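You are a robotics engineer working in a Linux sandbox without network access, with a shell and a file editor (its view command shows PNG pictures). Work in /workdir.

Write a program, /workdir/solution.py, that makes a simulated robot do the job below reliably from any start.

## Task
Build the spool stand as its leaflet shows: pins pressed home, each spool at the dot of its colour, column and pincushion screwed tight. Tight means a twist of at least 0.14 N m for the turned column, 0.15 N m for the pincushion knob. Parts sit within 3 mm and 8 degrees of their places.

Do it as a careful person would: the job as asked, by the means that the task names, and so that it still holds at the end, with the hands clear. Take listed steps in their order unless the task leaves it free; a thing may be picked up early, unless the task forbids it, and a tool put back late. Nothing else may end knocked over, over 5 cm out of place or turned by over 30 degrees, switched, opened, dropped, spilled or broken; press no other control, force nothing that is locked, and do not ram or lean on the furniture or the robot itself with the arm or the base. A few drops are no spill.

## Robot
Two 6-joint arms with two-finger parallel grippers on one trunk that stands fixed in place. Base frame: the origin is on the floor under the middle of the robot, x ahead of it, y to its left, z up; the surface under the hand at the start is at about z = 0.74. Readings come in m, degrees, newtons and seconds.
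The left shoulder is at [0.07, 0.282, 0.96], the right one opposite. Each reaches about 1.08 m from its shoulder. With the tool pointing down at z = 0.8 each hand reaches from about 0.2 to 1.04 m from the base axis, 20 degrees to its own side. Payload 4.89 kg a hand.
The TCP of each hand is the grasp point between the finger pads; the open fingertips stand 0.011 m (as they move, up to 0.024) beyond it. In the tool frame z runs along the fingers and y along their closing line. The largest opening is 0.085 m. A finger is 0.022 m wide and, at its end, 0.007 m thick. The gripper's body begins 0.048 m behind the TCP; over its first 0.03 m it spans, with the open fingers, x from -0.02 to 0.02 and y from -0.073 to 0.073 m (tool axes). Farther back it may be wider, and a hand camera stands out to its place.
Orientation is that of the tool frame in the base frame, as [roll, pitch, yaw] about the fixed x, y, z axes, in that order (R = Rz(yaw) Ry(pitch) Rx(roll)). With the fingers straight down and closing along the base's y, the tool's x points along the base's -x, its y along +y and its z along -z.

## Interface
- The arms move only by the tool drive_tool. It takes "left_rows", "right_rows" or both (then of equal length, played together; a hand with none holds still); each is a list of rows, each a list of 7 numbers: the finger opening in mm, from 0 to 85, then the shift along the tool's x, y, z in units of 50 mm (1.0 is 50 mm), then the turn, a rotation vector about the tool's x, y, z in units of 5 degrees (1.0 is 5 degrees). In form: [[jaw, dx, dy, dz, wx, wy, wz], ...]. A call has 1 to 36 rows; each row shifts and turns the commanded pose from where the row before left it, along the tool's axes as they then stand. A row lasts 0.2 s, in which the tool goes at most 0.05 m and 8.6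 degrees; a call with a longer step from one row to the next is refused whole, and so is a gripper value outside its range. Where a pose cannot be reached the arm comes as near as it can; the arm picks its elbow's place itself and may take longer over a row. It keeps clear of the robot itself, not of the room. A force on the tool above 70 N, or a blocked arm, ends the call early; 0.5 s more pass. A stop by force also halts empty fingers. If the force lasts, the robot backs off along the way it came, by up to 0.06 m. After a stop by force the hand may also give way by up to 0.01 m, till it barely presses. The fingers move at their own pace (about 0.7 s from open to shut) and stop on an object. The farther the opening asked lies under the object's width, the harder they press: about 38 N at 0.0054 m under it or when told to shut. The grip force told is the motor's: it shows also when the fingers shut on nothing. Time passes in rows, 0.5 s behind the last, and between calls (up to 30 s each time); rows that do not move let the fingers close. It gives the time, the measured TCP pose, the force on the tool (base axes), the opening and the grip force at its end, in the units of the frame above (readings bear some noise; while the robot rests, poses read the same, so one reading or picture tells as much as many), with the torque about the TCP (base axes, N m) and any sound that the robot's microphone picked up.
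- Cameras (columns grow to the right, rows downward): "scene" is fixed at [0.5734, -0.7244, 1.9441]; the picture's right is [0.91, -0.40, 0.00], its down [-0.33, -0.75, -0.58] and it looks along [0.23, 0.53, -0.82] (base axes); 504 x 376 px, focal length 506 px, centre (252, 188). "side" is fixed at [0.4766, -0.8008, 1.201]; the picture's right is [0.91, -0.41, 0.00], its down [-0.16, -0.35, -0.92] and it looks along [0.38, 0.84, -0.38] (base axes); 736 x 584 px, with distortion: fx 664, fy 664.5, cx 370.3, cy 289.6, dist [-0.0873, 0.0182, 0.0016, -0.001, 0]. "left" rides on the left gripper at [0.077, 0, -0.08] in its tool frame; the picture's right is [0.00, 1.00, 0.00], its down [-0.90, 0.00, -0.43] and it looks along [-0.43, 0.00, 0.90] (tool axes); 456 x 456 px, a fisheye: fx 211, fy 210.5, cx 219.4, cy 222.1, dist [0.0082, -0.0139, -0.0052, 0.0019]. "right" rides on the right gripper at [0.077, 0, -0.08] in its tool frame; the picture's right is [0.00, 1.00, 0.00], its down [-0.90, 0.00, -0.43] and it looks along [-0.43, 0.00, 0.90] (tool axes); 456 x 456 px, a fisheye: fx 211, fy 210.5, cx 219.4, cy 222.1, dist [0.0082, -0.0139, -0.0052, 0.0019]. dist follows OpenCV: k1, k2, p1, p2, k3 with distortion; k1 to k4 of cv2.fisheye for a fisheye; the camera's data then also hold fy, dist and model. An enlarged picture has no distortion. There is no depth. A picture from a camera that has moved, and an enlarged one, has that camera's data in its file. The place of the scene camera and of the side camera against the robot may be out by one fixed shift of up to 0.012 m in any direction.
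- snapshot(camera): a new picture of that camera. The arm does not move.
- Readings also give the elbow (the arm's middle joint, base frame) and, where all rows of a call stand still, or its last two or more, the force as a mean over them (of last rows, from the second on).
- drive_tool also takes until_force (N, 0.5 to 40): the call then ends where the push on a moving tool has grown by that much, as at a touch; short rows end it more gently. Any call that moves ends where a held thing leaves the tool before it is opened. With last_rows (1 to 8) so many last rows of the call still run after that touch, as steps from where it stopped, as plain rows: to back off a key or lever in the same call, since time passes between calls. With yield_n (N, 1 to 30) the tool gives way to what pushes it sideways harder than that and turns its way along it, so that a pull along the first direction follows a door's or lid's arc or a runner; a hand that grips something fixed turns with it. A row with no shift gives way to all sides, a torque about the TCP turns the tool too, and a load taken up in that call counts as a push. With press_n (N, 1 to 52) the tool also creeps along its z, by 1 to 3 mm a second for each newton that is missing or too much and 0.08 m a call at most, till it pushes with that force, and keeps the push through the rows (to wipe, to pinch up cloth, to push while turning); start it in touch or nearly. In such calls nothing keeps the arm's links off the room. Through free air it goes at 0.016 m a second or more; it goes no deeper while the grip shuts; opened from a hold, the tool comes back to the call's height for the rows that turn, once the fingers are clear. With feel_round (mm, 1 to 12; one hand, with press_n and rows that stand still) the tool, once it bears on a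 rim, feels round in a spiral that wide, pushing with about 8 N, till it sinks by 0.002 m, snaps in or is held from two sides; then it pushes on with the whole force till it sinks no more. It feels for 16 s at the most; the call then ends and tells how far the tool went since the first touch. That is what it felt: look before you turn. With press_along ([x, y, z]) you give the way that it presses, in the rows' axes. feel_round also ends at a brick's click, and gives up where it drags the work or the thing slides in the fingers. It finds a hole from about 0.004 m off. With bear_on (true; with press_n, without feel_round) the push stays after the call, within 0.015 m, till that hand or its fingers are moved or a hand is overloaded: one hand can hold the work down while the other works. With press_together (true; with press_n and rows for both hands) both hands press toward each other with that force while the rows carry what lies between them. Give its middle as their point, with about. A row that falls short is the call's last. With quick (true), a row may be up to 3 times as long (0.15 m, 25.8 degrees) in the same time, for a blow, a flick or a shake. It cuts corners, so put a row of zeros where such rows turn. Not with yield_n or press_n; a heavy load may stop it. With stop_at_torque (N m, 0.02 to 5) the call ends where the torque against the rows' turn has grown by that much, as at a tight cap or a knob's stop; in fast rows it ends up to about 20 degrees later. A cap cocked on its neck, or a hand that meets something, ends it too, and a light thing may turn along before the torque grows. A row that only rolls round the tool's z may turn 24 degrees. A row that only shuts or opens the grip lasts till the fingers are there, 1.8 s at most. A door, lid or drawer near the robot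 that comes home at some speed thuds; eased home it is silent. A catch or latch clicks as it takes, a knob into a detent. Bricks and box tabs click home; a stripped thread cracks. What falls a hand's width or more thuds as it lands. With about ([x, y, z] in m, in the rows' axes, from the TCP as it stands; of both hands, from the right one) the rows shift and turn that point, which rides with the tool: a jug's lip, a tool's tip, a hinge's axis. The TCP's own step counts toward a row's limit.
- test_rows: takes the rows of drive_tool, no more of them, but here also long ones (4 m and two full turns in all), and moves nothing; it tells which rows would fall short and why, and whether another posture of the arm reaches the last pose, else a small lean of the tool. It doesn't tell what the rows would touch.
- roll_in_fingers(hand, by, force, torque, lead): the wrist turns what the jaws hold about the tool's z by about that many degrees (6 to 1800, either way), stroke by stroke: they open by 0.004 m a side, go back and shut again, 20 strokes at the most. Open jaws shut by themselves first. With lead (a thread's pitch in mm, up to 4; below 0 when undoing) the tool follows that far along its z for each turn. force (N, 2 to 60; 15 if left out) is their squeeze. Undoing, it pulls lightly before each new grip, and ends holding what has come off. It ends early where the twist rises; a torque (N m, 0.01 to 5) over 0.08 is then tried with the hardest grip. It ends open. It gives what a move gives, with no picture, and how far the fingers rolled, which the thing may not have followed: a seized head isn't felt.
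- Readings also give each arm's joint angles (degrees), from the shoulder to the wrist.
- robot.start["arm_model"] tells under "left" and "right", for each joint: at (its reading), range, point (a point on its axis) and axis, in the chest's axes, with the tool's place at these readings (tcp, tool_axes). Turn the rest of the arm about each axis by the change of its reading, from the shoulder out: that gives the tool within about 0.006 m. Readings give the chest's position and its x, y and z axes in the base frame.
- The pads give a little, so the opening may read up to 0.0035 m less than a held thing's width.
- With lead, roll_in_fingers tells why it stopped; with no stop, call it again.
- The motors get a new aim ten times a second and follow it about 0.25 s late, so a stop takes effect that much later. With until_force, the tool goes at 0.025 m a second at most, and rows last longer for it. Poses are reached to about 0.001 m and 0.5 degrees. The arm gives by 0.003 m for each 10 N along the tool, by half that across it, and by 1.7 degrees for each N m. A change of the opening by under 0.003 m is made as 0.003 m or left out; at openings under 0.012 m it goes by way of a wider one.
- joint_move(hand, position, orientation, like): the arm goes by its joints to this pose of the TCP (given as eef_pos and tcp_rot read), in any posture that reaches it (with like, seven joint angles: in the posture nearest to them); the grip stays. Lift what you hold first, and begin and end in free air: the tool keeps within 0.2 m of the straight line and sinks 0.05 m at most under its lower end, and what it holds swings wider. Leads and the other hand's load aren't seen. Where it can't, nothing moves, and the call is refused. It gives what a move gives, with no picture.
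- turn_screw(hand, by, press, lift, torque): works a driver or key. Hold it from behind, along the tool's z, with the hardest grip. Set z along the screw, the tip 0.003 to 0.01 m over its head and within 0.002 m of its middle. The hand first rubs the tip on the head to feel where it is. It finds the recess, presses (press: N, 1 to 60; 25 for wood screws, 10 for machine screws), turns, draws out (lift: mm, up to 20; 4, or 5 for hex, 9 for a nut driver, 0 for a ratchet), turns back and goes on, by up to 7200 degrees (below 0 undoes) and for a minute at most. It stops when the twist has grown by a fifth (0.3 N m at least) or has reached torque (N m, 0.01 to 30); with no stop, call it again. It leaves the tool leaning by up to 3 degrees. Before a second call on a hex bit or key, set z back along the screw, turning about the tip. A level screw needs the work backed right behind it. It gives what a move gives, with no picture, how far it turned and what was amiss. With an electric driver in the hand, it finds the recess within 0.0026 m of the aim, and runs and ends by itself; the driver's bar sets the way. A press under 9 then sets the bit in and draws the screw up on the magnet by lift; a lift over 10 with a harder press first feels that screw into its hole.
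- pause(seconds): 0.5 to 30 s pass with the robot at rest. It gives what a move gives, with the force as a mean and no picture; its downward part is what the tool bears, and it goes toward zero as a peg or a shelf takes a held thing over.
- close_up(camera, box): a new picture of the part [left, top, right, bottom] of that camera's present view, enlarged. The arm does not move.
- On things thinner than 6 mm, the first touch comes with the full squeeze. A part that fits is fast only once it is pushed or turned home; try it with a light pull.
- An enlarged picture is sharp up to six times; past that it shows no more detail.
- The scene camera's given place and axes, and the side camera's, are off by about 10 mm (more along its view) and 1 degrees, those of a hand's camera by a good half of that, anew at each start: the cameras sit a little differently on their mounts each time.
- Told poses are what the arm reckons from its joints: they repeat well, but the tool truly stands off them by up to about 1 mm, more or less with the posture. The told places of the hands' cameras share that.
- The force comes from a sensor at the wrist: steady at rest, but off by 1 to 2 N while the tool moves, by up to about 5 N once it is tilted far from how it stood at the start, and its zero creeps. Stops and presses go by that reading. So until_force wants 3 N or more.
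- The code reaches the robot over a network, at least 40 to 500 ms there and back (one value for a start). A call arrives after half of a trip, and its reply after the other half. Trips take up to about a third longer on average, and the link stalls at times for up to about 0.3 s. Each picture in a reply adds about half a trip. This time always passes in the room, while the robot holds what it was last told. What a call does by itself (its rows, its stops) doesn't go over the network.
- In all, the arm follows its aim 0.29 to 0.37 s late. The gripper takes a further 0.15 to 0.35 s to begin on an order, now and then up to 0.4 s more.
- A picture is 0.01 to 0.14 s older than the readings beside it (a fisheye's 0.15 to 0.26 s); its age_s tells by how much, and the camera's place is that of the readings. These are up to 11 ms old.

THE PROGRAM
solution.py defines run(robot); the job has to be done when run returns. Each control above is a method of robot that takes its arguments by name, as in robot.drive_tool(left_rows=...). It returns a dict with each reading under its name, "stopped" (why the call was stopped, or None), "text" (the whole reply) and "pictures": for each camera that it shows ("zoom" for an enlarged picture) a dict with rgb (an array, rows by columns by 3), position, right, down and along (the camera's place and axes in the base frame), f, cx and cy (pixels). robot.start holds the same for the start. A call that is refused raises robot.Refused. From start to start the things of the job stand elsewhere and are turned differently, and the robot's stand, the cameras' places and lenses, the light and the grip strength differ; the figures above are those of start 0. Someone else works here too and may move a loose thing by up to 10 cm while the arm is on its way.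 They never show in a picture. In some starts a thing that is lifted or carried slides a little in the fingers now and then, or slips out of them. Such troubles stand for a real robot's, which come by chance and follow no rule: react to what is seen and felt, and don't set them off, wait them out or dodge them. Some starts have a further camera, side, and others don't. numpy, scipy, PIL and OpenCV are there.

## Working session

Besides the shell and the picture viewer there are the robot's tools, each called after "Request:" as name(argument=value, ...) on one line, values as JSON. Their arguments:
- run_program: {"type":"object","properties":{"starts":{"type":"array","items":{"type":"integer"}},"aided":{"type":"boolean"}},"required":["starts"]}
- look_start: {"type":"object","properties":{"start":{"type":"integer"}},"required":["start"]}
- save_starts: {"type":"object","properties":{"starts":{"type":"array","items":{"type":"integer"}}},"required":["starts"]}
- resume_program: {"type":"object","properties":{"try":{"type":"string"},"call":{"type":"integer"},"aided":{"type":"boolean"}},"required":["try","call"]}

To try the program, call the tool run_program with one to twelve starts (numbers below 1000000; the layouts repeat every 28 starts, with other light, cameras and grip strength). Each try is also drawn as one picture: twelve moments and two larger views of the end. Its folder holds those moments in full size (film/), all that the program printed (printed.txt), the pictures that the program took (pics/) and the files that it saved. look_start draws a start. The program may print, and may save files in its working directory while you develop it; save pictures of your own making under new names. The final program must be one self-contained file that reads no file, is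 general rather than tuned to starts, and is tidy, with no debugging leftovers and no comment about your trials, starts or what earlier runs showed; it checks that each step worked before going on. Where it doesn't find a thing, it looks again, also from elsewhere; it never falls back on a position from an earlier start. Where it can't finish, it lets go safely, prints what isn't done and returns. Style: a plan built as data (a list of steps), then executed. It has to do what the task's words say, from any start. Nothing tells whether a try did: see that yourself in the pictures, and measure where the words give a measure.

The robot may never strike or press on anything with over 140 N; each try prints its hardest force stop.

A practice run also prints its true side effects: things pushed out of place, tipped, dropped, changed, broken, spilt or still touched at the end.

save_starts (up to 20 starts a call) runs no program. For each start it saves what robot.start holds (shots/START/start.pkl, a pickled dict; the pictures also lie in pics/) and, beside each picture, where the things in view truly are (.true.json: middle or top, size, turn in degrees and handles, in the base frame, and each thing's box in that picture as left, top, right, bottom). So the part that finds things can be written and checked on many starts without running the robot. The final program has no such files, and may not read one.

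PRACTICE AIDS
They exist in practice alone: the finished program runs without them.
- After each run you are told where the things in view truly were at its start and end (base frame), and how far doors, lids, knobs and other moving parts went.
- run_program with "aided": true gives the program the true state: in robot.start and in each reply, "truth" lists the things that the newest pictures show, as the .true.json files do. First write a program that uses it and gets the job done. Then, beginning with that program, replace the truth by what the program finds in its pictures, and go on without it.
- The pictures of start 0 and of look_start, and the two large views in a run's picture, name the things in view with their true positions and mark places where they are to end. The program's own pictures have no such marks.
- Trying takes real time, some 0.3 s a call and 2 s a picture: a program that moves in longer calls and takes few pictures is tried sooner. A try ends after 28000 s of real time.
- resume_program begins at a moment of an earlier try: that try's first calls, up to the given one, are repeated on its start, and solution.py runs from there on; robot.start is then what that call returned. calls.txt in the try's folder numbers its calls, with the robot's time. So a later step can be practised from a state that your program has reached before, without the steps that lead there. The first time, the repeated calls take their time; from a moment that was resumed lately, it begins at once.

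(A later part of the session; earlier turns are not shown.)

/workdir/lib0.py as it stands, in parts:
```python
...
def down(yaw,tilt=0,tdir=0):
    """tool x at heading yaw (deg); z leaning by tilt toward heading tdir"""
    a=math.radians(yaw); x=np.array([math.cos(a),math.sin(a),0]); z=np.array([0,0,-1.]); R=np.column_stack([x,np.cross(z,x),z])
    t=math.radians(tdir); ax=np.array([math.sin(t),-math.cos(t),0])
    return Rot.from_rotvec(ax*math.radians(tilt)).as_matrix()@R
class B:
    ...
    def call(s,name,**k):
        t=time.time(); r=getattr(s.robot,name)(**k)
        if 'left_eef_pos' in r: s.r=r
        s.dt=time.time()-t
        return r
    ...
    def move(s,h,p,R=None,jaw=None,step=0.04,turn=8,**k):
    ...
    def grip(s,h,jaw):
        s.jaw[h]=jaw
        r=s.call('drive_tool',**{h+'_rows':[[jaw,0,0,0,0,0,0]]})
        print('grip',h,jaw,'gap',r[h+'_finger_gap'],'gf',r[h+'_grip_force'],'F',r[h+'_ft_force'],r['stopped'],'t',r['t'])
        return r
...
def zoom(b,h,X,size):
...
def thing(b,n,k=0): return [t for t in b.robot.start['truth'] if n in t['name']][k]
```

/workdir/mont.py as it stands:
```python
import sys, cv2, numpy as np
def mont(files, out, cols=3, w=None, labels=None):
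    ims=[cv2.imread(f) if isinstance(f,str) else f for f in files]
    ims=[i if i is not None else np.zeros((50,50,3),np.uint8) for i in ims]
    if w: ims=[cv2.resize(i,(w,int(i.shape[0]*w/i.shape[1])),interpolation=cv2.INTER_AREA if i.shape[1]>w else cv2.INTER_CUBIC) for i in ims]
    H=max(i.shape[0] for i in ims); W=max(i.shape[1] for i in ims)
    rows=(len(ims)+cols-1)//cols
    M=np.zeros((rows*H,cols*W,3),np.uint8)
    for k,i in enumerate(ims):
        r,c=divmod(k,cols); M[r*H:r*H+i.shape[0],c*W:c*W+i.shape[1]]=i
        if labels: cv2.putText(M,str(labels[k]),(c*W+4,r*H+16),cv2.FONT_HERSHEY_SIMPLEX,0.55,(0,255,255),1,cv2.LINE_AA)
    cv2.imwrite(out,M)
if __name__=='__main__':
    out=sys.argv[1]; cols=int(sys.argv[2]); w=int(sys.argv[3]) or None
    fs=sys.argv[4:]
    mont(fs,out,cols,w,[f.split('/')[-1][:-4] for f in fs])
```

View /workdir/tmp/a.png

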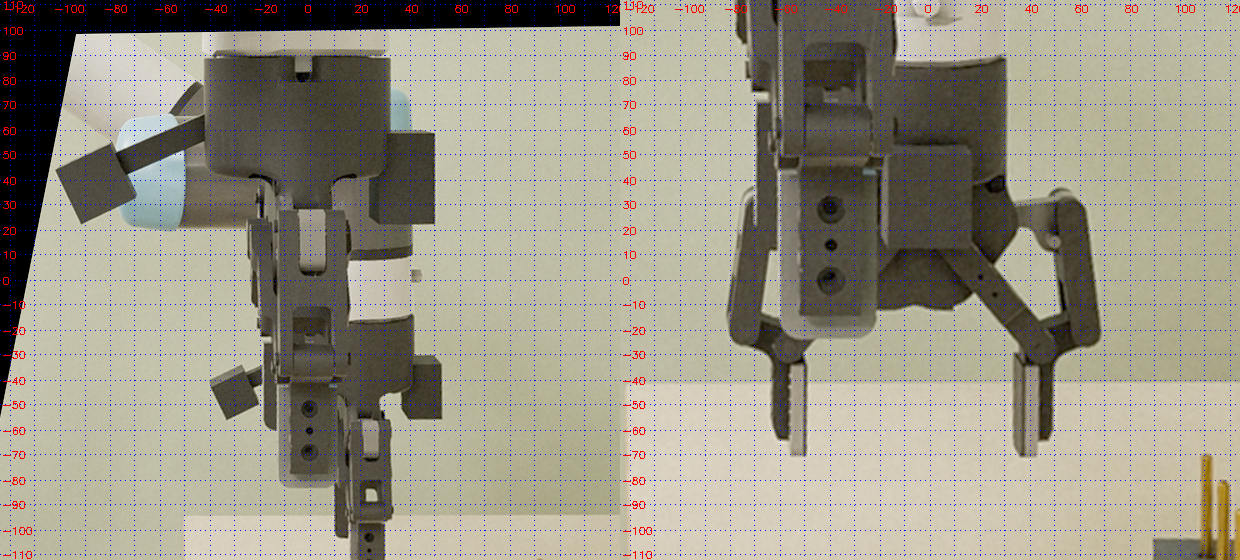

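```bash
cd /workdir; cat >> lib0.py <<'EOF'
def rep(tag,r,h):
    extra={k:v for k,v in r.items() if not k.startswith(('left_','right_','chest','text','truth','pictures','stopped','t')) and 'allow' not in k}
    print(tag,'t',r['t'],r[h+'_eef_pos'],r[h+'_tcp_rot'],'F',r[h+'_ft_force'],'T',r[h+'_ft_torque'],'gap',r[h+'_finger_gap'],'gf',r[h+'_grip_force'],'stop',r['stopped'],list(extra))
def tr(b,h,names):
    r=b.call('snapshot',camera=h)
    print('   truth',[(t['name'],t['centre'],t['yaw'],t['tilt']) for t in r['truth'] if any(n in t['name'] for n in names)])
EOF
cat > exp.py <<'EOF'
def run(robot):
    b=B(robot); h='left'
    B0=np.array(thing(b,'base')['centre']); B0[2]=0.764
    C=np.array(thing(b,'column')['centre']); C[2]=0.74
    b.move(h,C+[0,0,0.21],down(180),jaw=60)
    for i in range(3): b.move(h,C+[0,0,0.21],down(180))
    b.move(h,C+[0,0,0.122],down(180))
    b.grip(h,0)
    rep('pause',b.call('pause',seconds=1),h)
    b.move(h,C+[0,0,0.18],down(180))
    rep('pause',b.call('pause',seconds=1),h)
    b.move(h,B0+[0,0,0.122+0.03],down(200))
    zoom(b,h,B0+[0,0,0.06],0.2)
    b.move(h,B0+[0,0,0.122+0.016],down(345))
    b.move(h,B0+[0,0,0.122+0.016],down(345))
    r=b.move(h,B0+[0,0,0.122-0.002],None,step=0.002,until_force=5); rep('touch',r,h)
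    r=b.call('drive_tool',left_rows=[[0,0,0,0,0,0,0]]*5,press_n=10); rep('press',r,h)
    zoom(b,h,B0+[0,0,0.02],0.1)
    for k in range(12):
        for j in range(3):
            r=b.call('drive_tool',left_rows=[[0,0,0,0,0,0,2]]*10,press_n=15,stop_at_torque=0.1); rep('turn %d'%k,r,h)
            if r['stopped']: break
        tr(b,h,('base','column'))
        if r['stopped']: break
        b.grip(h,45); rep('open',b.r,h)
        r=b.call('drive_tool',left_rows=[[45,0,0,0,0,0,-4]]*15); rep('back',r,h)
        b.grip(h,0)
    print(r['text'])
    zoom(b,h,B0+[0,0,0.02],0.1)
    print('.'*2500)
EOF
cat lib0.py exp.py > solution.py
```

```text
(no output)
```

Request:
run_program(starts=[20], aided=true)

```text
start 20: the program ran to its end; ended at 215 s after 101 calls; force stops 0; side effects: sew column is still touched; picture: runs/006_start20/film.png
truly, at the start (base frame, m): spool stand base middle [0.811, 0.177, 0.758], turned 8.0 degrees; red quilting spool middle [0.753, -0.065, 0.765], turned 147.0 degrees; yellow quilting spool middle [0.88, -0.009, 0.765], turned -71.0 degrees; green quilting spool middle [0.811, -0.193, 0.765], turned 150.0 degrees; blue quilting spool middle [0.74, 0.037, 0.765], turned 165.0 degrees; pink quilting spool middle [0.916, -0.153, 0.765], turned -125.0 degrees; bobbin deck middle [1.018, 0.359, 0.753], turned -115.0 degrees; steel thimble middle [0.864, -0.211, 0.751], turned -105.0 degrees; full bobbin middle [0.862, -0.075, 0.746], turned -156.0 degrees; full bobbin middle [0.955, 0.037, 0.746], turned 25.0 degrees; turned column middle [0.869, 0.306, 0.816], turned 176.0 degrees; pincushion knob middle [0.674, -0.155, 0.759], turned 120.0 degrees; brass spool pin middle [0.802, 0.476, 0.781], turned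 -176.0 degrees; brass spool pin middle [0.805, 0.436, 0.781], turned -176.0 degrees; brass spool pin middle [0.808, 0.396, 0.781], turned -176.0 degrees; brass spool pin middle [0.81, 0.356, 0.781], turned -176.0 degrees
truly, at the end (base frame, m): spool stand base middle [0.812, 0.178, 0.758], turned 8.0 degrees; red quilting spool middle [0.753, -0.065, 0.765], turned 147.0 degrees; yellow quilting spool middle [0.88, -0.009, 0.765], turned -71.0 degrees; green quilting spool middle [0.811, -0.193, 0.765], turned 150.0 degrees; blue quilting spool middle [0.74, 0.037, 0.765], turned 165.0 degrees; pink quilting spool middle [0.916, -0.153, 0.765], turned -125.0 degrees; bobbin deck middle [1.018, 0.359, 0.753], turned -115.0 degrees; steel thimble middle [0.864, -0.211, 0.751], turned -105.0 degrees; full bobbin middle [0.862, -0.075, 0.746], turned -156.0 degrees; full bobbin middle [0.955, 0.037, 0.746], turned 25.0 degrees; turned column middle [0.812, 0.178, 0.842], turned 88.0 degrees; pincushion knob middle [0.674, -0.155, 0.759], turned 120.0 degrees; brass spool pin middle [0.802, 0.476, 0.781], turned -176.0 degrees; brass spool pin middle [0.805, 0.436, 0.781], turned -176.0 degrees; brass spool pin middle [0.808, 0.396, 0.781], turned -176.0 degrees; brass spool pin middle [0.81, 0.356, 0.781], turned -176.0 degrees
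................................................................................................................................................................................................................................................................................................................................................................................................................................................................................................................................................................................................................................................................................................................................................................................................................................................................................................................................................................................................................................................................................................................................................................................................................................................................................................................................................................................................................................................................................................................................................................................................................................................................................................................................................................................................................................................................................................................................................................................................................................................................................................................................................................................................................................................................................................................................................................................................................................................................................................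...................................................................................................
```

```bash
cd /workdir; d=$(ls -d runs/* | tail -1); cut -c1-300 $d/printed.txt | grep -v '^\.\.\.'; python3 mont.py tmp/a.png 4 0 $d/pics/*zoom.png
```

```text
move left [0.869 0.306 0.95 ] err mm [-0.8  0.  -0.1] deg 0.32 F [0.3, 0.3, -0.5] T [-0.03, 0.06, -0.01] gap 0.0605 None t 2.3 dt 2.4 []
move left [0.869 0.306 0.95 ] err mm [ 0.8  0.7 -0.3] deg 0.30 F [0.0, 1.2, -0.4] T [-0.17, 0.0, -0.01] gap 0.0605 None t 3.2 dt 0.8 []
move left [0.869 0.306 0.95 ] err mm [ 0.4 -0.3 -0.2] deg 0.20 F [0.1, 1.0, -0.6] T [-0.15, 0.02, 0.0] gap 0.0605 None t 4.2 dt 1.2 []
move left [0.869 0.306 0.95 ] err mm [-0.3  0.   0.6] deg 0.30 F [0.1, 0.5, -0.6] T [-0.06, 0.02, -0.02] gap 0.0605 None t 5.1 dt 0.9 []
move left [0.869 0.306 0.862] err mm [ 0.  -0.1  0.3] deg 0.35 F [-0.2, -0.4, -0.7] T [0.06, -0.04, 0.01] gap 0.0605 None t 6.4 dt 2.5 []
grip left 0 gap 0.0317 gf 42.8 F [-0.1, 0.0, -0.3] None t 8.0
pause t 9.5 [0.8691, 0.306, 0.8619] [-179.8, 0.2, -179.7] F [-0.1, 0.2, -0.6] T [0.01, -0.03, 0.02] gap 0.0317 gf 42.9 stop None []
move left [0.869 0.306 0.92 ] err mm [ 0.1 -0.1 -0.6] deg 0.46 F [0.3, 0.0, -1.1] T [0.01, 0.04, -0.02] gap 0.0317 None t 10.7 dt 1.6 []
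pause t 12.2 [0.8692, 0.3061, 0.9198] [179.6, -0.1, 179.8] F [0.1, 0.1, -1.4] T [0.0, 0.02, -0.02] gap 0.0317 gf 42.4 stop None []
move left [0.811 0.177 0.916] err mm [-0.1 -0.4  0.8] deg 0.22 F [-0.6, 0.1, -0.9] T [-0.02, -0.05, -0.01] gap 0.0317 None t 13.8 dt 2.0 []
move left [0.811 0.177 0.902] err mm [ 0.5 -0.4 -0.7] deg 0.33 F [-0.4, 0.1, -0.7] T [-0.01, -0.05, 0.0] gap 0.0317 None t 18.4 dt 6.3 []
move left [0.811 0.177 0.902] err mm [-0.7 -0.1  0. ] deg 0.33 F [0.1, 0.4, -0.3] T [-0.03, 0.03, 0.0] gap 0.0317 None t 19.3 dt 1.7 []
move left [0.811 0.177 0.884] err mm [0.2 0.1 5.5] deg 0.20 F [-0.3, 0.0, 0.4] T [-0.15, 0.07, 0.0] gap 0.0317 stopped in row 10 (left hand): the force on the tool changed by as much as was asked; the commanded pose now lies on the row's line, as far along as the tool got t 22.0 dt 4.0 []
touch t 22.0 [0.8112, 0.1771, 0.8895] [179.7, 0.3, -14.9] F [-0.3, 0.0, 0.4] T [-0.15, 0.07, 0.0] gap 0.0317 gf 42.7 stop stopped in row 10 (left hand): the force on the tool changed by as much as was asked; the commanded pose now lies on the row's line, as far along as the tool got []
press t 23.7 [0.8112, 0.1771, 0.8894] [179.7, 0.2, -14.9] F [-1.5, 0.9, 9.7] T [-0.14, 0.17, 0.02] gap 0.0317 gf 42.1 stop None []
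turn 0 t 26.6 [0.8111, 0.177, 0.889] [179.8, 0.0, -114.9] F [-2.7, 0.8, 13.8] T [-0.03, 0.13, 0.03] gap 0.0317 gf 43.0 stop None []
turn 0 t 29.3 [0.8109, 0.1769, 0.8886] [179.8, 0.1, 145.3] F [-3.3, 0.8, 15.3] T [-0.02, 0.11, 0.03] gap 0.0317 gf 43.0 stop None []
turn 0 t 32.1 [0.8113, 0.1769, 0.8883] [179.9, -0.1, 45.1] F [-4.4, 1.0, 15.1] T [-0.02, -0.06, 0.03] gap 0.0317 gf 43.3 stop None []
   truth [('spool stand base', [0.811, 0.178, 0.758], 9.0, 0), ('turned column', [0.811, 0.178, 0.843], 40.0, 0)]
grip left 45 gap 0.0454 gf 0.0 F [0.0, -0.2, -0.2] None t 33.9
open t 33.9 [0.8118, 0.1767, 0.8885] [179.9, -0.1, 45.1] F [0.0, -0.2, -0.2] T [0.02, 0.01, -0.01] gap 0.0454 gf 0.0 stop None []
back t 37.7 [0.8114, 0.1771, 0.8806] [179.9, 0.1, -15.0] F [0.0, 0.0, -0.4] T [0.0, 0.01, 0.0] gap 0.0454 gf 0.1 stop None []
grip left 0 gap 0.0313 gf 42.9 F [-0.2, 0.1, -0.2] None t 39.8
turn 1 t 42.6 [0.8112, 0.1768, 0.8803] [179.9, -0.1, -115.0] F [-3.7, 1.1, 15.3] T [-0.01, 0.11, 0.02] gap 0.0313 gf 43.3 stop None []
turn 1 t 45.3 [0.8113, 0.1771, 0.88] [180.0, 0.2, 145.3] F [-3.0, 0.9, 14.8] T [-0.01, 0.13, 0.04] gap 0.0313 gf 42.9 stop None []
turn 1 t 48.1 [0.8117, 0.1772, 0.8796] [180.0, 0.2, 45.1] F [-2.6, 0.9, 15.1] T [-0.01, 0.2, 0.04] gap 0.0313 gf 43.3 stop None []
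   truth [('spool stand base', [0.811, 0.178, 0.758], 9.0, 0), ('turned column', [0.811, 0.178, 0.842], 100.0, 0)]
grip left 45 gap 0.0446 gf 0.0 F [0.2, 0.1, -0.1] None t 50.2
open t 50.2 [0.8117, 0.1772, 0.8796] [180.0, 0.2, 45.1] F [0.2, 0.1, -0.1] T [-0.02, 0.01, 0.01] gap 0.0446 gf 0.0 stop None []
back t 53.9 [0.8114, 0.177, 0.8712] [179.8, 0.0, -14.8] F [0.1, 0.1, -0.4] T [-0.01, 0.01, -0.01] gap 0.0446 gf 0.0 stop None []
grip left 0 gap 0.0313 gf 42.7 F [0.0, -0.1, 0.1] None t 55.4
turn 2 t 58.6 [0.8114, 0.1767, 0.8709] [180.0, -0.2, -114.9] F [-3.1, 0.7, 14.7] T [0.02, 0.19, 0.03] gap 0.0313 gf 42.8 stop None []
turn 2 t 61.3 [0.8117, 0.1767, 0.8708] [-180.0, 0.2, 145.2] F [-4.3, -0.1, 13.2] T [-0.02, -0.17, 0.03] gap 0.0313 gf 42.1 stop None []
turn 2 t 64.0 [0.8117, 0.1768, 0.8705] [180.0, 0.1, 45.3] F [-1.5, 0.1, 14.3] T [0.04, 0.16, 0.02] gap 0.0313 gf 43.0 stop None []
   truth [('spool stand base', [0.812, 0.178, 0.758], 9.0, 0), ('turned column', [0.812, 0.178, 0.841], 161.0, 0)]
grip left 45 gap 0.0446 gf 0.0 F [0.0, -0.3, -1.1] None t 66.0
open t 66.0 [0.8116, 0.1768, 0.8705] [179.9, 0.1, 45.1] F [0.0, -0.3, -1.1] T [0.04, 0.0, -0.01] gap 0.0446 gf 0.0 stop None []
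back t 69.8 [0.812, 0.1769, 0.8687] [-179.9, -0.2, -14.9] F [-1.5, 0.2, 12.9] T [0.0, -0.1, -0.03] gap 0.0446 gf 0.0 stop None []
grip left 0 gap 0.0313 gf 43.1 F [0.0, 0.8, 12.5] None t 71.1
turn 3 t 74.6 [0.8113, 0.1763, 0.8684] [-179.8, -0.2, -114.6] F [-1.2, 0.3, 16.5] T [-0.2, 0.3, 0.03] gap 0.0313 gf 42.6 stop None []
turn 3 t 77.4 [0.8115, 0.177, 0.8681] [-179.9, -0.2, 145.5] F [-3.1, 0.6, 14.7] T [0.08, 0.14, 0.03] gap 0.0313 gf 43.0 stop None []
turn 3 t 80.1 [0.8121, 0.1772, 0.8678] [180.0, -0.2, 45.7] F [1.0, 1.0, 14.5] T [0.07, 0.26, 0.03] gap 0.0313 gf 42.3 stop None []
   truth [('spool stand base', [0.812, 0.178, 0.758], 9.0, 0), ('turned column', [0.812, 0.178, 0.841], 154.0, 0)]
grip left 45 gap 0.0446 gf 0.0 F [0.6, -0.3, 0.1] None t 82.0
open t 82.0 [0.8121, 0.1773, 0.8679] [-179.9, -0.2, 45.7] F [0.6, -0.3, 0.1] T [0.03, 0.05, 0.0] gap 0.0446 gf 0.0 stop None []
back t 85.7 [0.8125, 0.1765, 0.8686] [-179.9, -0.3, -15.2] F [-2.1, 1.0, 16.5] T [-0.09, -0.17, -0.04] gap 0.0446 gf 0.1 stop None []
grip left 0 gap 0.0313 gf 42.9 F [-2.3, 0.3, 16.1] None t 87.2
turn 4 t 90.0 [0.8116, 0.1762, 0.8685] [-179.8, -0.3, -114.8] F [-1.6, -1.1, 17.1] T [-0.29, 0.22, 0.04] gap 0.0313 gf 42.8 stop None []
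turn 4 t 92.7 [0.8113, 0.1771, 0.8679] [-179.9, -0.3, 145.4] F [-2.6, 1.0, 14.7] T [0.03, 0.12, 0.04] gap 0.0313 gf 42.6 stop None []
turn 4 t 95.4 [0.8121, 0.1772, 0.8677] [-180.0, -0.2, 45.3] F [0.7, 1.0, 14.1] T [0.31, 0.06, 0.04] gap 0.0313 gf 42.4 stop None []
   truth [('spool stand base', [0.812, 0.178, 0.758], 9.0, 0), ('turned column', [0.812, 0.178, 0.841], 153.0, 0)]
grip left 45 gap 0.0446 gf 0.0 F [-0.1, -0.3, 0.0] None t 97.3
open t 97.3 [0.8121, 0.1772, 0.8678] [-179.9, -0.2, 45.2] F [-0.1, -0.3, 0.0] T [0.04, -0.06, 0.01] gap 0.0446 gf 0.0 stop None []
back t 101.0 [0.8125, 0.1766, 0.8686] [-179.9, -0.2, -14.8] F [1.9, -0.5, 16.0] T [0.09, 0.15, -0.03] gap 0.0446 gf 0.0 stop None []
grip left 0 gap 0.0313 gf 43.2 F [3.0, -1.1, 16.0] None t 103.2
turn 5 t 106.8 [0.8115, 0.176, 0.8684] [-179.8, -0.3, -114.7] F [-0.7, -1.3, 14.2] T [-0.27, 0.32, 0.02] gap 0.0313 gf 43.3 stop None []
turn 5 t 109.5 [0.8113, 0.177, 0.8681] [-179.9, -0.3, 145.2] F [-2.8, 0.7, 14.4] T [0.1, 0.09, 0.02] gap 0.0313 gf 42.6 stop None []
turn 5 t 112.2 [0.8124, 0.1772, 0.8677] [-180.0, -0.2, 45.3] F [0.6, 1.4, 14.2] T [0.22, 0.0, 0.04] gap 0.0313 gf 42.3 stop None []
   truth [('spool stand base', [0.812, 0.178, 0.758], 9.0, 0), ('turned column', [0.812, 0.178, 0.841], 152.0, 0)]
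grip left 45 gap 0.0457 gf 0.1 F [-0.4, 0.2, 0.0] None t 114.3
open t 114.3 [0.8125, 0.1772, 0.8678] [-179.9, -0.2, 45.3] F [-0.4, 0.2, 0.0] T [-0.05, -0.09, 0.01] gap 0.0457 gf 0.1 stop None []
back t 118.0 [0.8128, 0.1766, 0.8687] [-179.8, -0.5, -14.9] F [0.5, -0.3, 16.2] T [0.05, 0.01, -0.05] gap 0.0457 gf 0.1 stop None []
grip left 0 gap 0.0313 gf 43.0 F [-1.5, -0.1, 16.5] None t 119.3
turn 6 t 122.1 [0.8117, 0.176, 0.8684] [-179.9, -0.2, -114.8] F [-0.6, -0.5, 14.3] T [0.08, 0.14, 0.03] gap 0.0313 gf 42.5 stop None []
turn 6 t 124.8 [0.8113, 0.177, 0.8679] [-180.0, -0.1, 145.4] F [-2.4, 1.3, 15.3] T [0.0, 0.19, 0.03] gap 0.0313 gf 43.0 stop None []
turn 6 t 127.5 [0.8124, 0.1771, 0.8677] [-180.0, -0.2, 45.2] F [2.1, 2.0, 13.9] T [-0.05, 0.28, 0.04] gap 0.0313 gf 42.5 stop None []
   truth [('spool stand base', [0.812, 0.178, 0.758], 9.0, 0), ('turned column', [0.812, 0.178, 0.841], 151.0, 0)]
grip left 45 gap 0.0457 gf 0.0 F [0.8, 0.3, -0.5] None t 129.4
open t 129.4 [0.8125, 0.1772, 0.8678] [-180.0, -0.1, 45.2] F [0.8, 0.3, -0.5] T [-0.04, 0.07, 0.01] gap 0.0457 gf 0.0 stop None []
back t 133.3 [0.8127, 0.1765, 0.8687] [-180.0, -0.4, -15.0] F [1.6, -1.6, 15.3] T [0.08, 0.09, -0.04] gap 0.0457 gf 0.1 stop None []
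grip left 0 gap 0.0313 gf 42.8 F [2.7, -0.9, 15.7] None t 134.9
turn 7 t 138.8 [0.8117, 0.1761, 0.8683] [-179.9, -0.2, -114.5] F [-1.0, -2.3, 16.8] T [0.05, 0.26, 0.03] gap 0.0313 gf 42.6 stop None []
turn 7 t 141.5 [0.8116, 0.177, 0.8678] [-179.9, -0.2, 145.4] F [-2.8, 1.6, 14.4] T [-0.05, 0.14, 0.03] gap 0.0313 gf 42.6 stop None []
turn 7 t 144.4 [0.8123, 0.1772, 0.8676] [-180.0, -0.2, 45.2] F [0.8, 1.3, 16.2] T [0.07, 0.24, 0.05] gap 0.0313 gf 42.8 stop None []
   truth [('spool stand base', [0.812, 0.178, 0.758], 8.0, 0), ('turned column', [0.812, 0.178, 0.841], 151.0, 0)]
grip left 45 gap 0.0457 gf 0.0 F [0.4, -0.2, 0.4] None t 146.2
open t 146.2 [0.8123, 0.1772, 0.8678] [-180.0, -0.2, 45.1] F [0.4, -0.2, 0.4] T [0.02, 0.02, 0.02] gap 0.0457 gf 0.0 stop None []
back t 150.0 [0.8126, 0.1766, 0.8685] [-180.0, -0.3, -14.8] F [1.4, -0.3, 16.5] T [0.04, 0.04, -0.03] gap 0.0457 gf 0.0 stop None []
grip left 0 gap 0.031 gf 42.4 F [1.8, -0.6, 15.7] None t 152.2
turn 8 t 154.9 [0.8116, 0.1761, 0.8682] [-179.9, -0.2, -114.9] F [0.0, -0.4, 14.3] T [0.05, 0.22, 0.03] gap 0.031 gf 42.9 stop None []
turn 8 t 157.6 [0.8116, 0.177, 0.868] [180.0, -0.2, 145.4] F [-1.9, 1.3, 14.9] T [-0.01, 0.25, 0.02] gap 0.031 gf 43.0 stop None []
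turn 8 t 160.4 [0.8123, 0.1769, 0.8675] [180.0, -0.2, 45.3] F [1.7, 1.4, 14.6] T [0.06, 0.27, 0.01] gap 0.031 gf 42.4 stop None []
   truth [('spool stand base', [0.812, 0.178, 0.758], 8.0, 0), ('turned column', [0.812, 0.178, 0.841], 150.0, 0)]
grip left 45 gap 0.0457 gf 0.1 F [0.6, -0.4, 0.6] None t 162.3
open t 162.3 [0.8124, 0.177, 0.8677] [180.0, -0.2, 45.3] F [0.6, -0.4, 0.6] T [0.06, 0.05, -0.01] gap 0.0457 gf 0.1 stop None []
back t 166.1 [0.8127, 0.1765, 0.8687] [-179.8, -0.5, -14.8] F [3.4, -1.1, 15.8] T [0.07, 0.19, -0.03] gap 0.0457 gf 0.0 stop None []
grip left 0 gap 0.031 gf 42.5 F [0.3, -0.7, 16.3] None t 168.2
turn 9 t 171.0 [0.8117, 0.1762, 0.8682] [-179.9, -0.1, -114.7] F [-0.2, -0.4, 14.3] T [0.08, 0.17, 0.03] gap 0.031 gf 42.6 stop None []
turn 9 t 173.7 [0.8116, 0.1767, 0.868] [180.0, -0.1, 145.2] F [-3.2, 0.8, 15.3] T [0.06, 0.11, 0.04] gap 0.031 gf 42.1 stop None []
turn 9 t 176.4 [0.8125, 0.1769, 0.8677] [179.9, -0.1, 45.2] F [1.3, 0.9, 14.7] T [0.13, 0.24, 0.02] gap 0.031 gf 42.9 stop None []
   truth [('spool stand base', [0.812, 0.178, 0.758], 8.0, 0), ('turned column', [0.812, 0.177, 0.841], 149.0, 0)]
grip left 45 gap 0.0457 gf 0.1 F [0.3, -0.4, 0.5] None t 178.5
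open t 178.5 [0.8125, 0.1769, 0.8679] [180.0, -0.1, 45.1] F [0.3, -0.4, 0.5] T [0.05, 0.01, 0.0] gap 0.0457 gf 0.1 stop None []
back t 182.2 [0.8125, 0.1763, 0.8686] [179.9, -0.1, -15.1] F [2.0, -1.2, 15.9] T [0.05, 0.08, -0.04] gap 0.0457 gf 0.0 stop None []
grip left 0 gap 0.031 gf 42.2 F [1.9, -1.2, 16.1] None t 183.8
turn 10 t 186.9 [0.8116, 0.1759, 0.8683] [-179.9, -0.3, -114.7] F [-0.7, -1.6, 14.2] T [-0.22, 0.25, 0.02] gap 0.031 gf 42.5 stop None []
turn 10 t 189.6 [0.8114, 0.1771, 0.8682] [180.0, -0.3, 145.4] F [-1.7, 0.5, 15.4] T [0.06, 0.25, 0.04] gap 0.031 gf 42.9 stop None []
turn 10 t 192.3 [0.8128, 0.177, 0.8675] [180.0, -0.2, 45.3] F [0.0, 0.8, 15.8] T [0.24, -0.12, 0.05] gap 0.031 gf 42.6 stop None []
   truth [('spool stand base', [0.812, 0.178, 0.758], 8.0, 0), ('turned column', [0.812, 0.178, 0.841], 149.0, 0)]
grip left 45 gap 0.0457 gf 0.0 F [0.1, -0.3, 0.3] None t 194.2
open t 194.2 [0.8127, 0.177, 0.8677] [180.0, -0.3, 45.3] F [0.1, -0.3, 0.3] T [0.02, -0.01, 0.02] gap 0.0457 gf 0.0 stop None []
back t 197.9 [0.8128, 0.1764, 0.8684] [179.8, -0.2, -15.0] F [1.6, -0.7, 16.0] T [0.04, 0.1, -0.03] gap 0.0457 gf 0.0 stop None []
grip left 0 gap 0.031 gf 43.1 F [0.3, 0.4, 18.2] None t 199.5
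turn 11 t 202.6 [0.8118, 0.176, 0.8682] [-179.9, 0.0, -114.6] F [0.1, -0.1, 16.6] T [0.03, 0.26, 0.03] gap 0.031 gf 42.8 stop None []
turn 11 t 205.3 [0.8118, 0.1769, 0.868] [-180.0, 0.0, 145.3] F [-2.8, 1.1, 14.9] T [0.04, 0.2, 0.04] gap 0.031 gf 42.8 stop None []
turn 11 t 208.1 [0.8123, 0.1768, 0.8677] [179.9, 0.0, 45.5] F [0.9, -0.5, 14.4] T [0.11, 0.24, 0.05] gap 0.031 gf 42.4 stop None []
   truth [('spool stand base', [0.812, 0.178, 0.758], 8.0, 0), ('turned column', [0.812, 0.178, 0.841], 149.0, 0)]
grip left 45 gap 0.0457 gf 0.1 F [0.5, -0.4, 0.6] None t 209.9
open t 209.9 [0.8123, 0.1768, 0.8679] [179.9, 0.0, 45.3] F [0.5, -0.4, 0.6] T [0.06, 0.05, 0.01] gap 0.0457 gf 0.1 stop None []
back t 213.6 [0.8126, 0.1765, 0.8684] [-179.9, -0.2, -14.9] F [0.8, -0.1, 15.5] T [-0.01, -0.05, -0.04] gap 0.0457 gf 0.1 stop None []
grip left 0 gap 0.031 gf 42.5 F [-0.9, -0.6, 16.2] None t 215.2
t: 213.6
left_eef_pos: [0.8126, 0.1765, 0.8684]
left_tcp_rot: [-179.9, -0.2, -14.9]
left_ft_force: [0.8, -0.1, 15.5]
left_ft_torque: [-0.01, -0.05, -0.04]
left_finger_gap: 0.0457
left_grip_force: 0.1
left_joint angles: [8.2, 47.3, 0.0, 63.4, 110.9, 90.1, 173.2]
left_elbow: [0.3679, 0.369, 1.248]
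right_eef_pos: [0.549, -0.1093, 1.0825]
right_tcp_rot: [179.9, 0.1, -180.0]
right_ft_force: [0.4, 0.5, 0.9]
right_ft_torque: [-0.09, 0.06, -0.02]
right_finger_gap: 0.0853
right_grip_force: 0.0
right_joint angles: [19.0, 10.2, 0.0, 87.6, 97.9, 90.0, 19.1]
right_elbow: [0.1287, -0.389, 1.378]
left joints allow a turn about the tool's z of: [340.0, 0.0]
chest position: [-0.0001, -0.0001, 0.9599]
chest axes: [[1.0, 0.0, 0.0004], [0.0, 1.0, 0.0001], [-0.0004, -0.0001, 1.0]]
```

View /workdir/tmp/a.png

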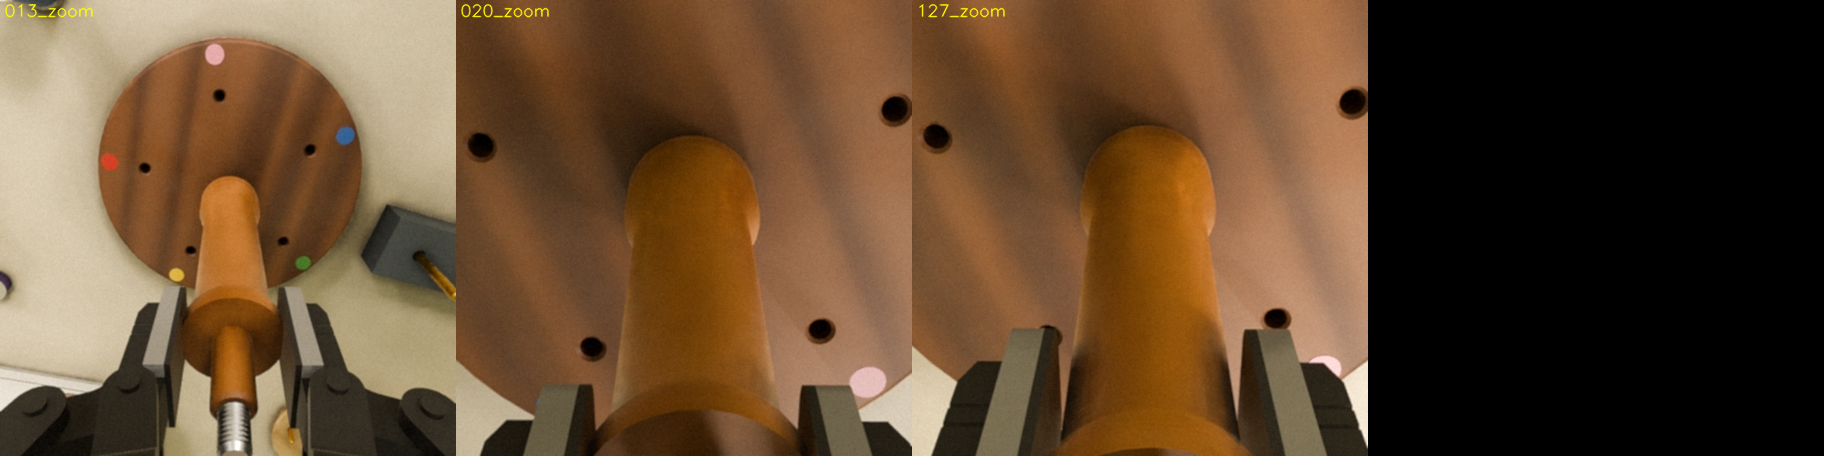

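```bash
cd /workdir; cat > exp.py <<'EOF'
def run(robot):
    b=B(robot); h='left'
    B0=np.array(thing(b,'base')['centre']); B0[2]=0.764
    C=np.array(thing(b,'column')['centre']); C[2]=0.74
    Z=lambda jaw,dz=0,w=0:[jaw,0,0,dz/50,0,0,w/5]
    b.move(h,C+[0,0,0.21],down(180),jaw=60)
    b.move(h,C+[0,0,0.122],down(180))
    b.grip(h,0)
    b.move(h,C+[0,0,0.18],down(180))
    b.move(h,B0+[0,0,0.122+0.03],down(345),turn=20) if 0 else None
    b.move(h,B0+[0,0,0.122+0.03],down(270))
    b.move(h,B0+[0,0,0.122+0.016],down(345))
    r=b.move(h,B0+[0,0,0.122-0.002],None,step=0.003,until_force=5); rep('touch',r,h)
    done=False
    for k in range(6):
        r=b.call('drive_tool',left_rows=[Z(0)]*3+[Z(0,0,10)]*31,press_n=15,stop_at_torque=0.08); rep('turn %d'%k,r,h)
        tr(b,h,('base','column'))
        if r['stopped']: break
        r=b.call('drive_tool',left_rows=[Z(0,-7)]); rep('unload',r,h)
        r=b.call('drive_tool',left_rows=[Z(45)]); rep('open',r,h)
        r=b.call('drive_tool',left_rows=[Z(45,0,-310/13)]*13); rep('back',r,h)
        b.grip(h,0)
    for k in range(5):
        r=b.call('drive_tool',left_rows=[Z(0,0,2)]+[Z(0)]*2); rep('more',r,h)
        if r['left_ft_torque'][2]>0.3: break
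    tr(b,h,('base','column'))
    r=b.call('drive_tool',left_rows=[Z(0,-7)]); rep('unload',r,h)
    tr(b,h,('base','column'))
    b.grip(h,50)
    b.move(h,B0+[0,0,0.21],None)
    b.move(h,B0+[0,0,0.21],down(180))
    tr(b,h,('base','column'))
    t=[t for t in b.call('snapshot',camera=h)['truth'] if 'base' in t['name']][0]
    for k in (0,):
        P=np.array(thing(b,'spool pin',1)['centre']); P[2]=0.816
        b.move(h,P+[0,0,0.15],down(95),jaw=30)
        b.move(h,P+[0,0,0.04],down(95),jaw=30)
        b.move(h,P+[0,0,0.012],down(95))
        b.grip(h,0)
        b.move(h,P+[0,0,0.06],down(95))
        zoom(b,h,P+[0,0,0.015],0.06)
        a=math.radians(t['yaw']-90+72*3); Hh=np.array([*t['centre'][:2],0.764])+0.054*np.array([math.cos(a),math.sin(a),0]); R=down(math.degrees(a)-30)
        b.move(h,Hh+0.07*np.array([math.cos(a),math.sin(a),0])+[0,0,0.12],R)
        b.move(h,Hh+[0,0,0.082+0.008],R)
        zoom(b,h,Hh+[0,0,0.03],0.08)
        r=b.move(h,Hh+[0,0,0.06],R,step=0.002,until_force=4); rep('touch',r,h)
        for j in range(14):
            r=b.call('drive_tool',left_rows=[Z(0,2),Z(0),Z(0)]); rep('push',r,h)
            if r['left_ft_force'][2]>40: break
        zoom(b,h,Hh+[0,0,0.03],0.08)
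        r=b.call('drive_tool',left_rows=[Z(0,-r['left_ft_force'][2]*0.45)]); rep('unload',r,h)
        b.grip(h,25)
        b.move(h,Hh+[0,0,0.21],R)
        tr(b,h,('base','pin'))
    b.move(h,B0+[0,0,0.21],down(270),jaw=50)
    b.move(h,B0+[0,0,0.122],down(270),jaw=50)
    b.grip(h,0)
    for k in range(14):
        r=b.call('drive_tool',left_rows=[Z(0)]*2+[Z(0,0,2)]*2+[Z(0)]*2,press_n=30); rep('more',r,h)
        if 'sound' in r['text']: print(r['text'][-300:])
    tr(b,h,('base','column'))
    print('\n'*2500)
EOF
cat lib0.py exp.py > solution.py
```

```text
(no output)
```

Request:
run_program(starts=[20,48,76], aided=true)

```text
start 20: the program ran to its end; ended at 161 s after 87 calls; force stops 0; side effects: sew column is still touched; picture: runs/007_start20/film.png
truly, at the start (base frame, m): spool stand base middle [0.811, 0.177, 0.758], turned 8.0 degrees; red quilting spool middle [0.753, -0.065, 0.765], turned 147.0 degrees; yellow quilting spool middle [0.88, -0.009, 0.765], turned -71.0 degrees; green quilting spool middle [0.811, -0.193, 0.765], turned 150.0 degrees; blue quilting spool middle [0.74, 0.037, 0.765], turned 165.0 degrees; pink quilting spool middle [0.916, -0.153, 0.765], turned -125.0 degrees; bobbin deck middle [1.018, 0.359, 0.753], turned -115.0 degrees; steel thimble middle [0.864, -0.211, 0.751], turned -105.0 degrees; full bobbin middle [0.862, -0.075, 0.746], turned -156.0 degrees; full bobbin middle [0.955, 0.037, 0.746], turned 25.0 degrees; turned column middle [0.869, 0.306, 0.816], turned 176.0 degrees; pincushion knob middle [0.674, -0.155, 0.759], turned 120.0 degrees; brass spool pin middle [0.802, 0.476, 0.781], turned -176.0 degrees; brass spool pin middle [0.805, 0.436, 0.781], turned -176.0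 degrees; brass spool pin middle [0.808, 0.396, 0.781], turned -176.0 degrees; brass spool pin middle [0.81, 0.356, 0.781], turned -176.0 degrees
truly, at the end (base frame, m): spool stand base middle [0.812, 0.178, 0.758], turned 8.0 degrees; red quilting spool middle [0.753, -0.065, 0.765], turned 147.0 degrees; yellow quilting spool middle [0.88, -0.009, 0.765], turned -71.0 degrees; green quilting spool middle [0.811, -0.193, 0.765], turned 150.0 degrees; blue quilting spool middle [0.74, 0.037, 0.765], turned 165.0 degrees; pink quilting spool middle [0.916, -0.153, 0.765], turned -125.0 degrees; bobbin deck middle [1.018, 0.359, 0.753], turned -115.0 degrees; steel thimble middle [0.864, -0.211, 0.751], turned -105.0 degrees; full bobbin middle [0.862, -0.075, 0.746], turned -156.0 degrees; full bobbin middle [0.955, 0.037, 0.746], turned 25.0 degrees; turned column middle [0.812, 0.178, 0.84], turned -20.0 degrees; pincushion knob middle [0.674, -0.155, 0.759], turned 120.0 degrees; brass spool pin middle [0.802, 0.476, 0.781], turned -176.0 degrees; brass spool pin middle [0.775, 0.217, 0.785], turned -169.0 degrees; brass spool pin middle [0.808, 0.396, 0.781], turned -176.0 degrees; brass spool pin middle [0.81, 0.356, 0.781], turned -176.0 degrees

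start 48: the program ran to its end; ended at 169 s after 87 calls; force stops 0; side effects: sew column is still touched; picture: runs/007_start48/film.png
truly, at the start (base frame, m): spool stand base middle [0.811, 0.177, 0.758], turned 8.0 degrees; red quilting spool middle [0.753, -0.065, 0.765], turned 147.0 degrees; yellow quilting spool middle [0.88, -0.009, 0.765], turned -71.0 degrees; green quilting spool middle [0.811, -0.193, 0.765], turned 150.0 degrees; blue quilting spool middle [0.74, 0.037, 0.765], turned 165.0 degrees; pink quilting spool middle [0.916, -0.153, 0.765], turned -125.0 degrees; bobbin deck middle [1.018, 0.359, 0.753], turned -115.0 degrees; steel thimble middle [0.864, -0.211, 0.751], turned -105.0 degrees; full bobbin middle [0.862, -0.075, 0.746], turned -156.0 degrees; full bobbin middle [0.955, 0.037, 0.746], turned 25.0 degrees; turned column middle [0.869, 0.306, 0.816], turned 176.0 degrees; pincushion knob middle [0.674, -0.155, 0.759], turned 120.0 degrees; brass spool pin middle [0.802, 0.476, 0.781], turned -176.0 degrees; brass spool pin middle [0.805, 0.436, 0.781], turned -176.0 degrees; brass spool pin middle [0.808, 0.396, 0.781], turned -176.0 degrees; brass spool pin middle [0.81, 0.356, 0.781], turned -176.0 degrees
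truly, at the end (base frame, m): spool stand base middle [0.812, 0.176, 0.758], turned 7.0 degrees; red quilting spool middle [0.753, -0.065, 0.765], turned 147.0 degrees; yellow quilting spool middle [0.88, -0.009, 0.765], turned -71.0 degrees; green quilting spool middle [0.811, -0.193, 0.765], turned 150.0 degrees; blue quilting spool middle [0.74, 0.037, 0.765], turned 165.0 degrees; pink quilting spool middle [0.916, -0.153, 0.765], turned -125.0 degrees; bobbin deck middle [1.018, 0.359, 0.753], turned -115.0 degrees; steel thimble middle [0.864, -0.211, 0.751], turned -105.0 degrees; full bobbin middle [0.862, -0.075, 0.746], turned -156.0 degrees; full bobbin middle [0.955, 0.037, 0.746], turned 25.0 degrees; turned column middle [0.813, 0.176, 0.84], turned -21.0 degrees; pincushion knob middle [0.674, -0.155, 0.759], turned 120.0 degrees; brass spool pin middle [0.802, 0.476, 0.781], turned -176.0 degrees; brass spool pin middle [0.776, 0.215, 0.785], turned -169.0 degrees; brass spool pin middle [0.808, 0.396, 0.781], turned -176.0 degrees; brass spool pin middle [0.81, 0.356, 0.781], turned -176.0 degrees

start 76: the program ran to its end; ended at 187 s after 87 calls; force stops 0; side effects: sew column is still touched; picture: runs/007_start76/film.png
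truly, at the start (base frame, m): spool stand base middle [0.811, 0.177, 0.758], turned 8.0 degrees; red quilting spool middle [0.753, -0.065, 0.765], turned 147.0 degrees; yellow quilting spool middle [0.88, -0.009, 0.765], turned -71.0 degrees; green quilting spool middle [0.811, -0.193, 0.765], turned 150.0 degrees; blue quilting spool middle [0.74, 0.037, 0.765], turned 165.0 degrees; pink quilting spool middle [0.916, -0.153, 0.765], turned -125.0 degrees; bobbin deck middle [1.018, 0.359, 0.753], turned -115.0 degrees; steel thimble middle [0.864, -0.211, 0.751], turned -105.0 degrees; full bobbin middle [0.862, -0.075, 0.746], turned -156.0 degrees; full bobbin middle [0.955, 0.037, 0.746], turned 25.0 degrees; turned column middle [0.869, 0.306, 0.816], turned 176.0 degrees; pincushion knob middle [0.674, -0.155, 0.759], turned 120.0 degrees; brass spool pin middle [0.802, 0.476, 0.781], turned -176.0 degrees; brass spool pin middle [0.805, 0.436, 0.781], turned -176.0 degrees; brass spool pin middle [0.808, 0.396, 0.781], turned -176.0 degrees; brass spool pin middle [0.81, 0.356, 0.781], turned -176.0 degrees
truly, at the end (base frame, m): spool stand base middle [0.812, 0.177, 0.758], turned 7.0 degrees; red quilting spool middle [0.753, -0.065, 0.765], turned 147.0 degrees; yellow quilting spool middle [0.88, -0.009, 0.765], turned -71.0 degrees; green quilting spool middle [0.811, -0.193, 0.765], turned 150.0 degrees; blue quilting spool middle [0.74, 0.037, 0.765], turned 165.0 degrees; pink quilting spool middle [0.916, -0.153, 0.765], turned -125.0 degrees; bobbin deck middle [1.018, 0.359, 0.753], turned -115.0 degrees; steel thimble middle [0.864, -0.211, 0.751], turned -105.0 degrees; full bobbin middle [0.862, -0.075, 0.746], turned -156.0 degrees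; full bobbin middle [0.955, 0.037, 0.746], turned 25.0 degrees; turned column middle [0.812, 0.177, 0.84], turned -20.0 degrees; pincushion knob middle [0.674, -0.155, 0.759], turned 120.0 degrees; brass spool pin middle [0.802, 0.476, 0.781], turned -176.0 degrees; brass spool pin middle [0.775, 0.216, 0.785], turned -169.0 degrees; brass spool pin middle [0.808, 0.396, 0.781], turned -176.0 degrees; brass spool pin middle [0.81, 0.356, 0.781], turned -176.0 degrees
```

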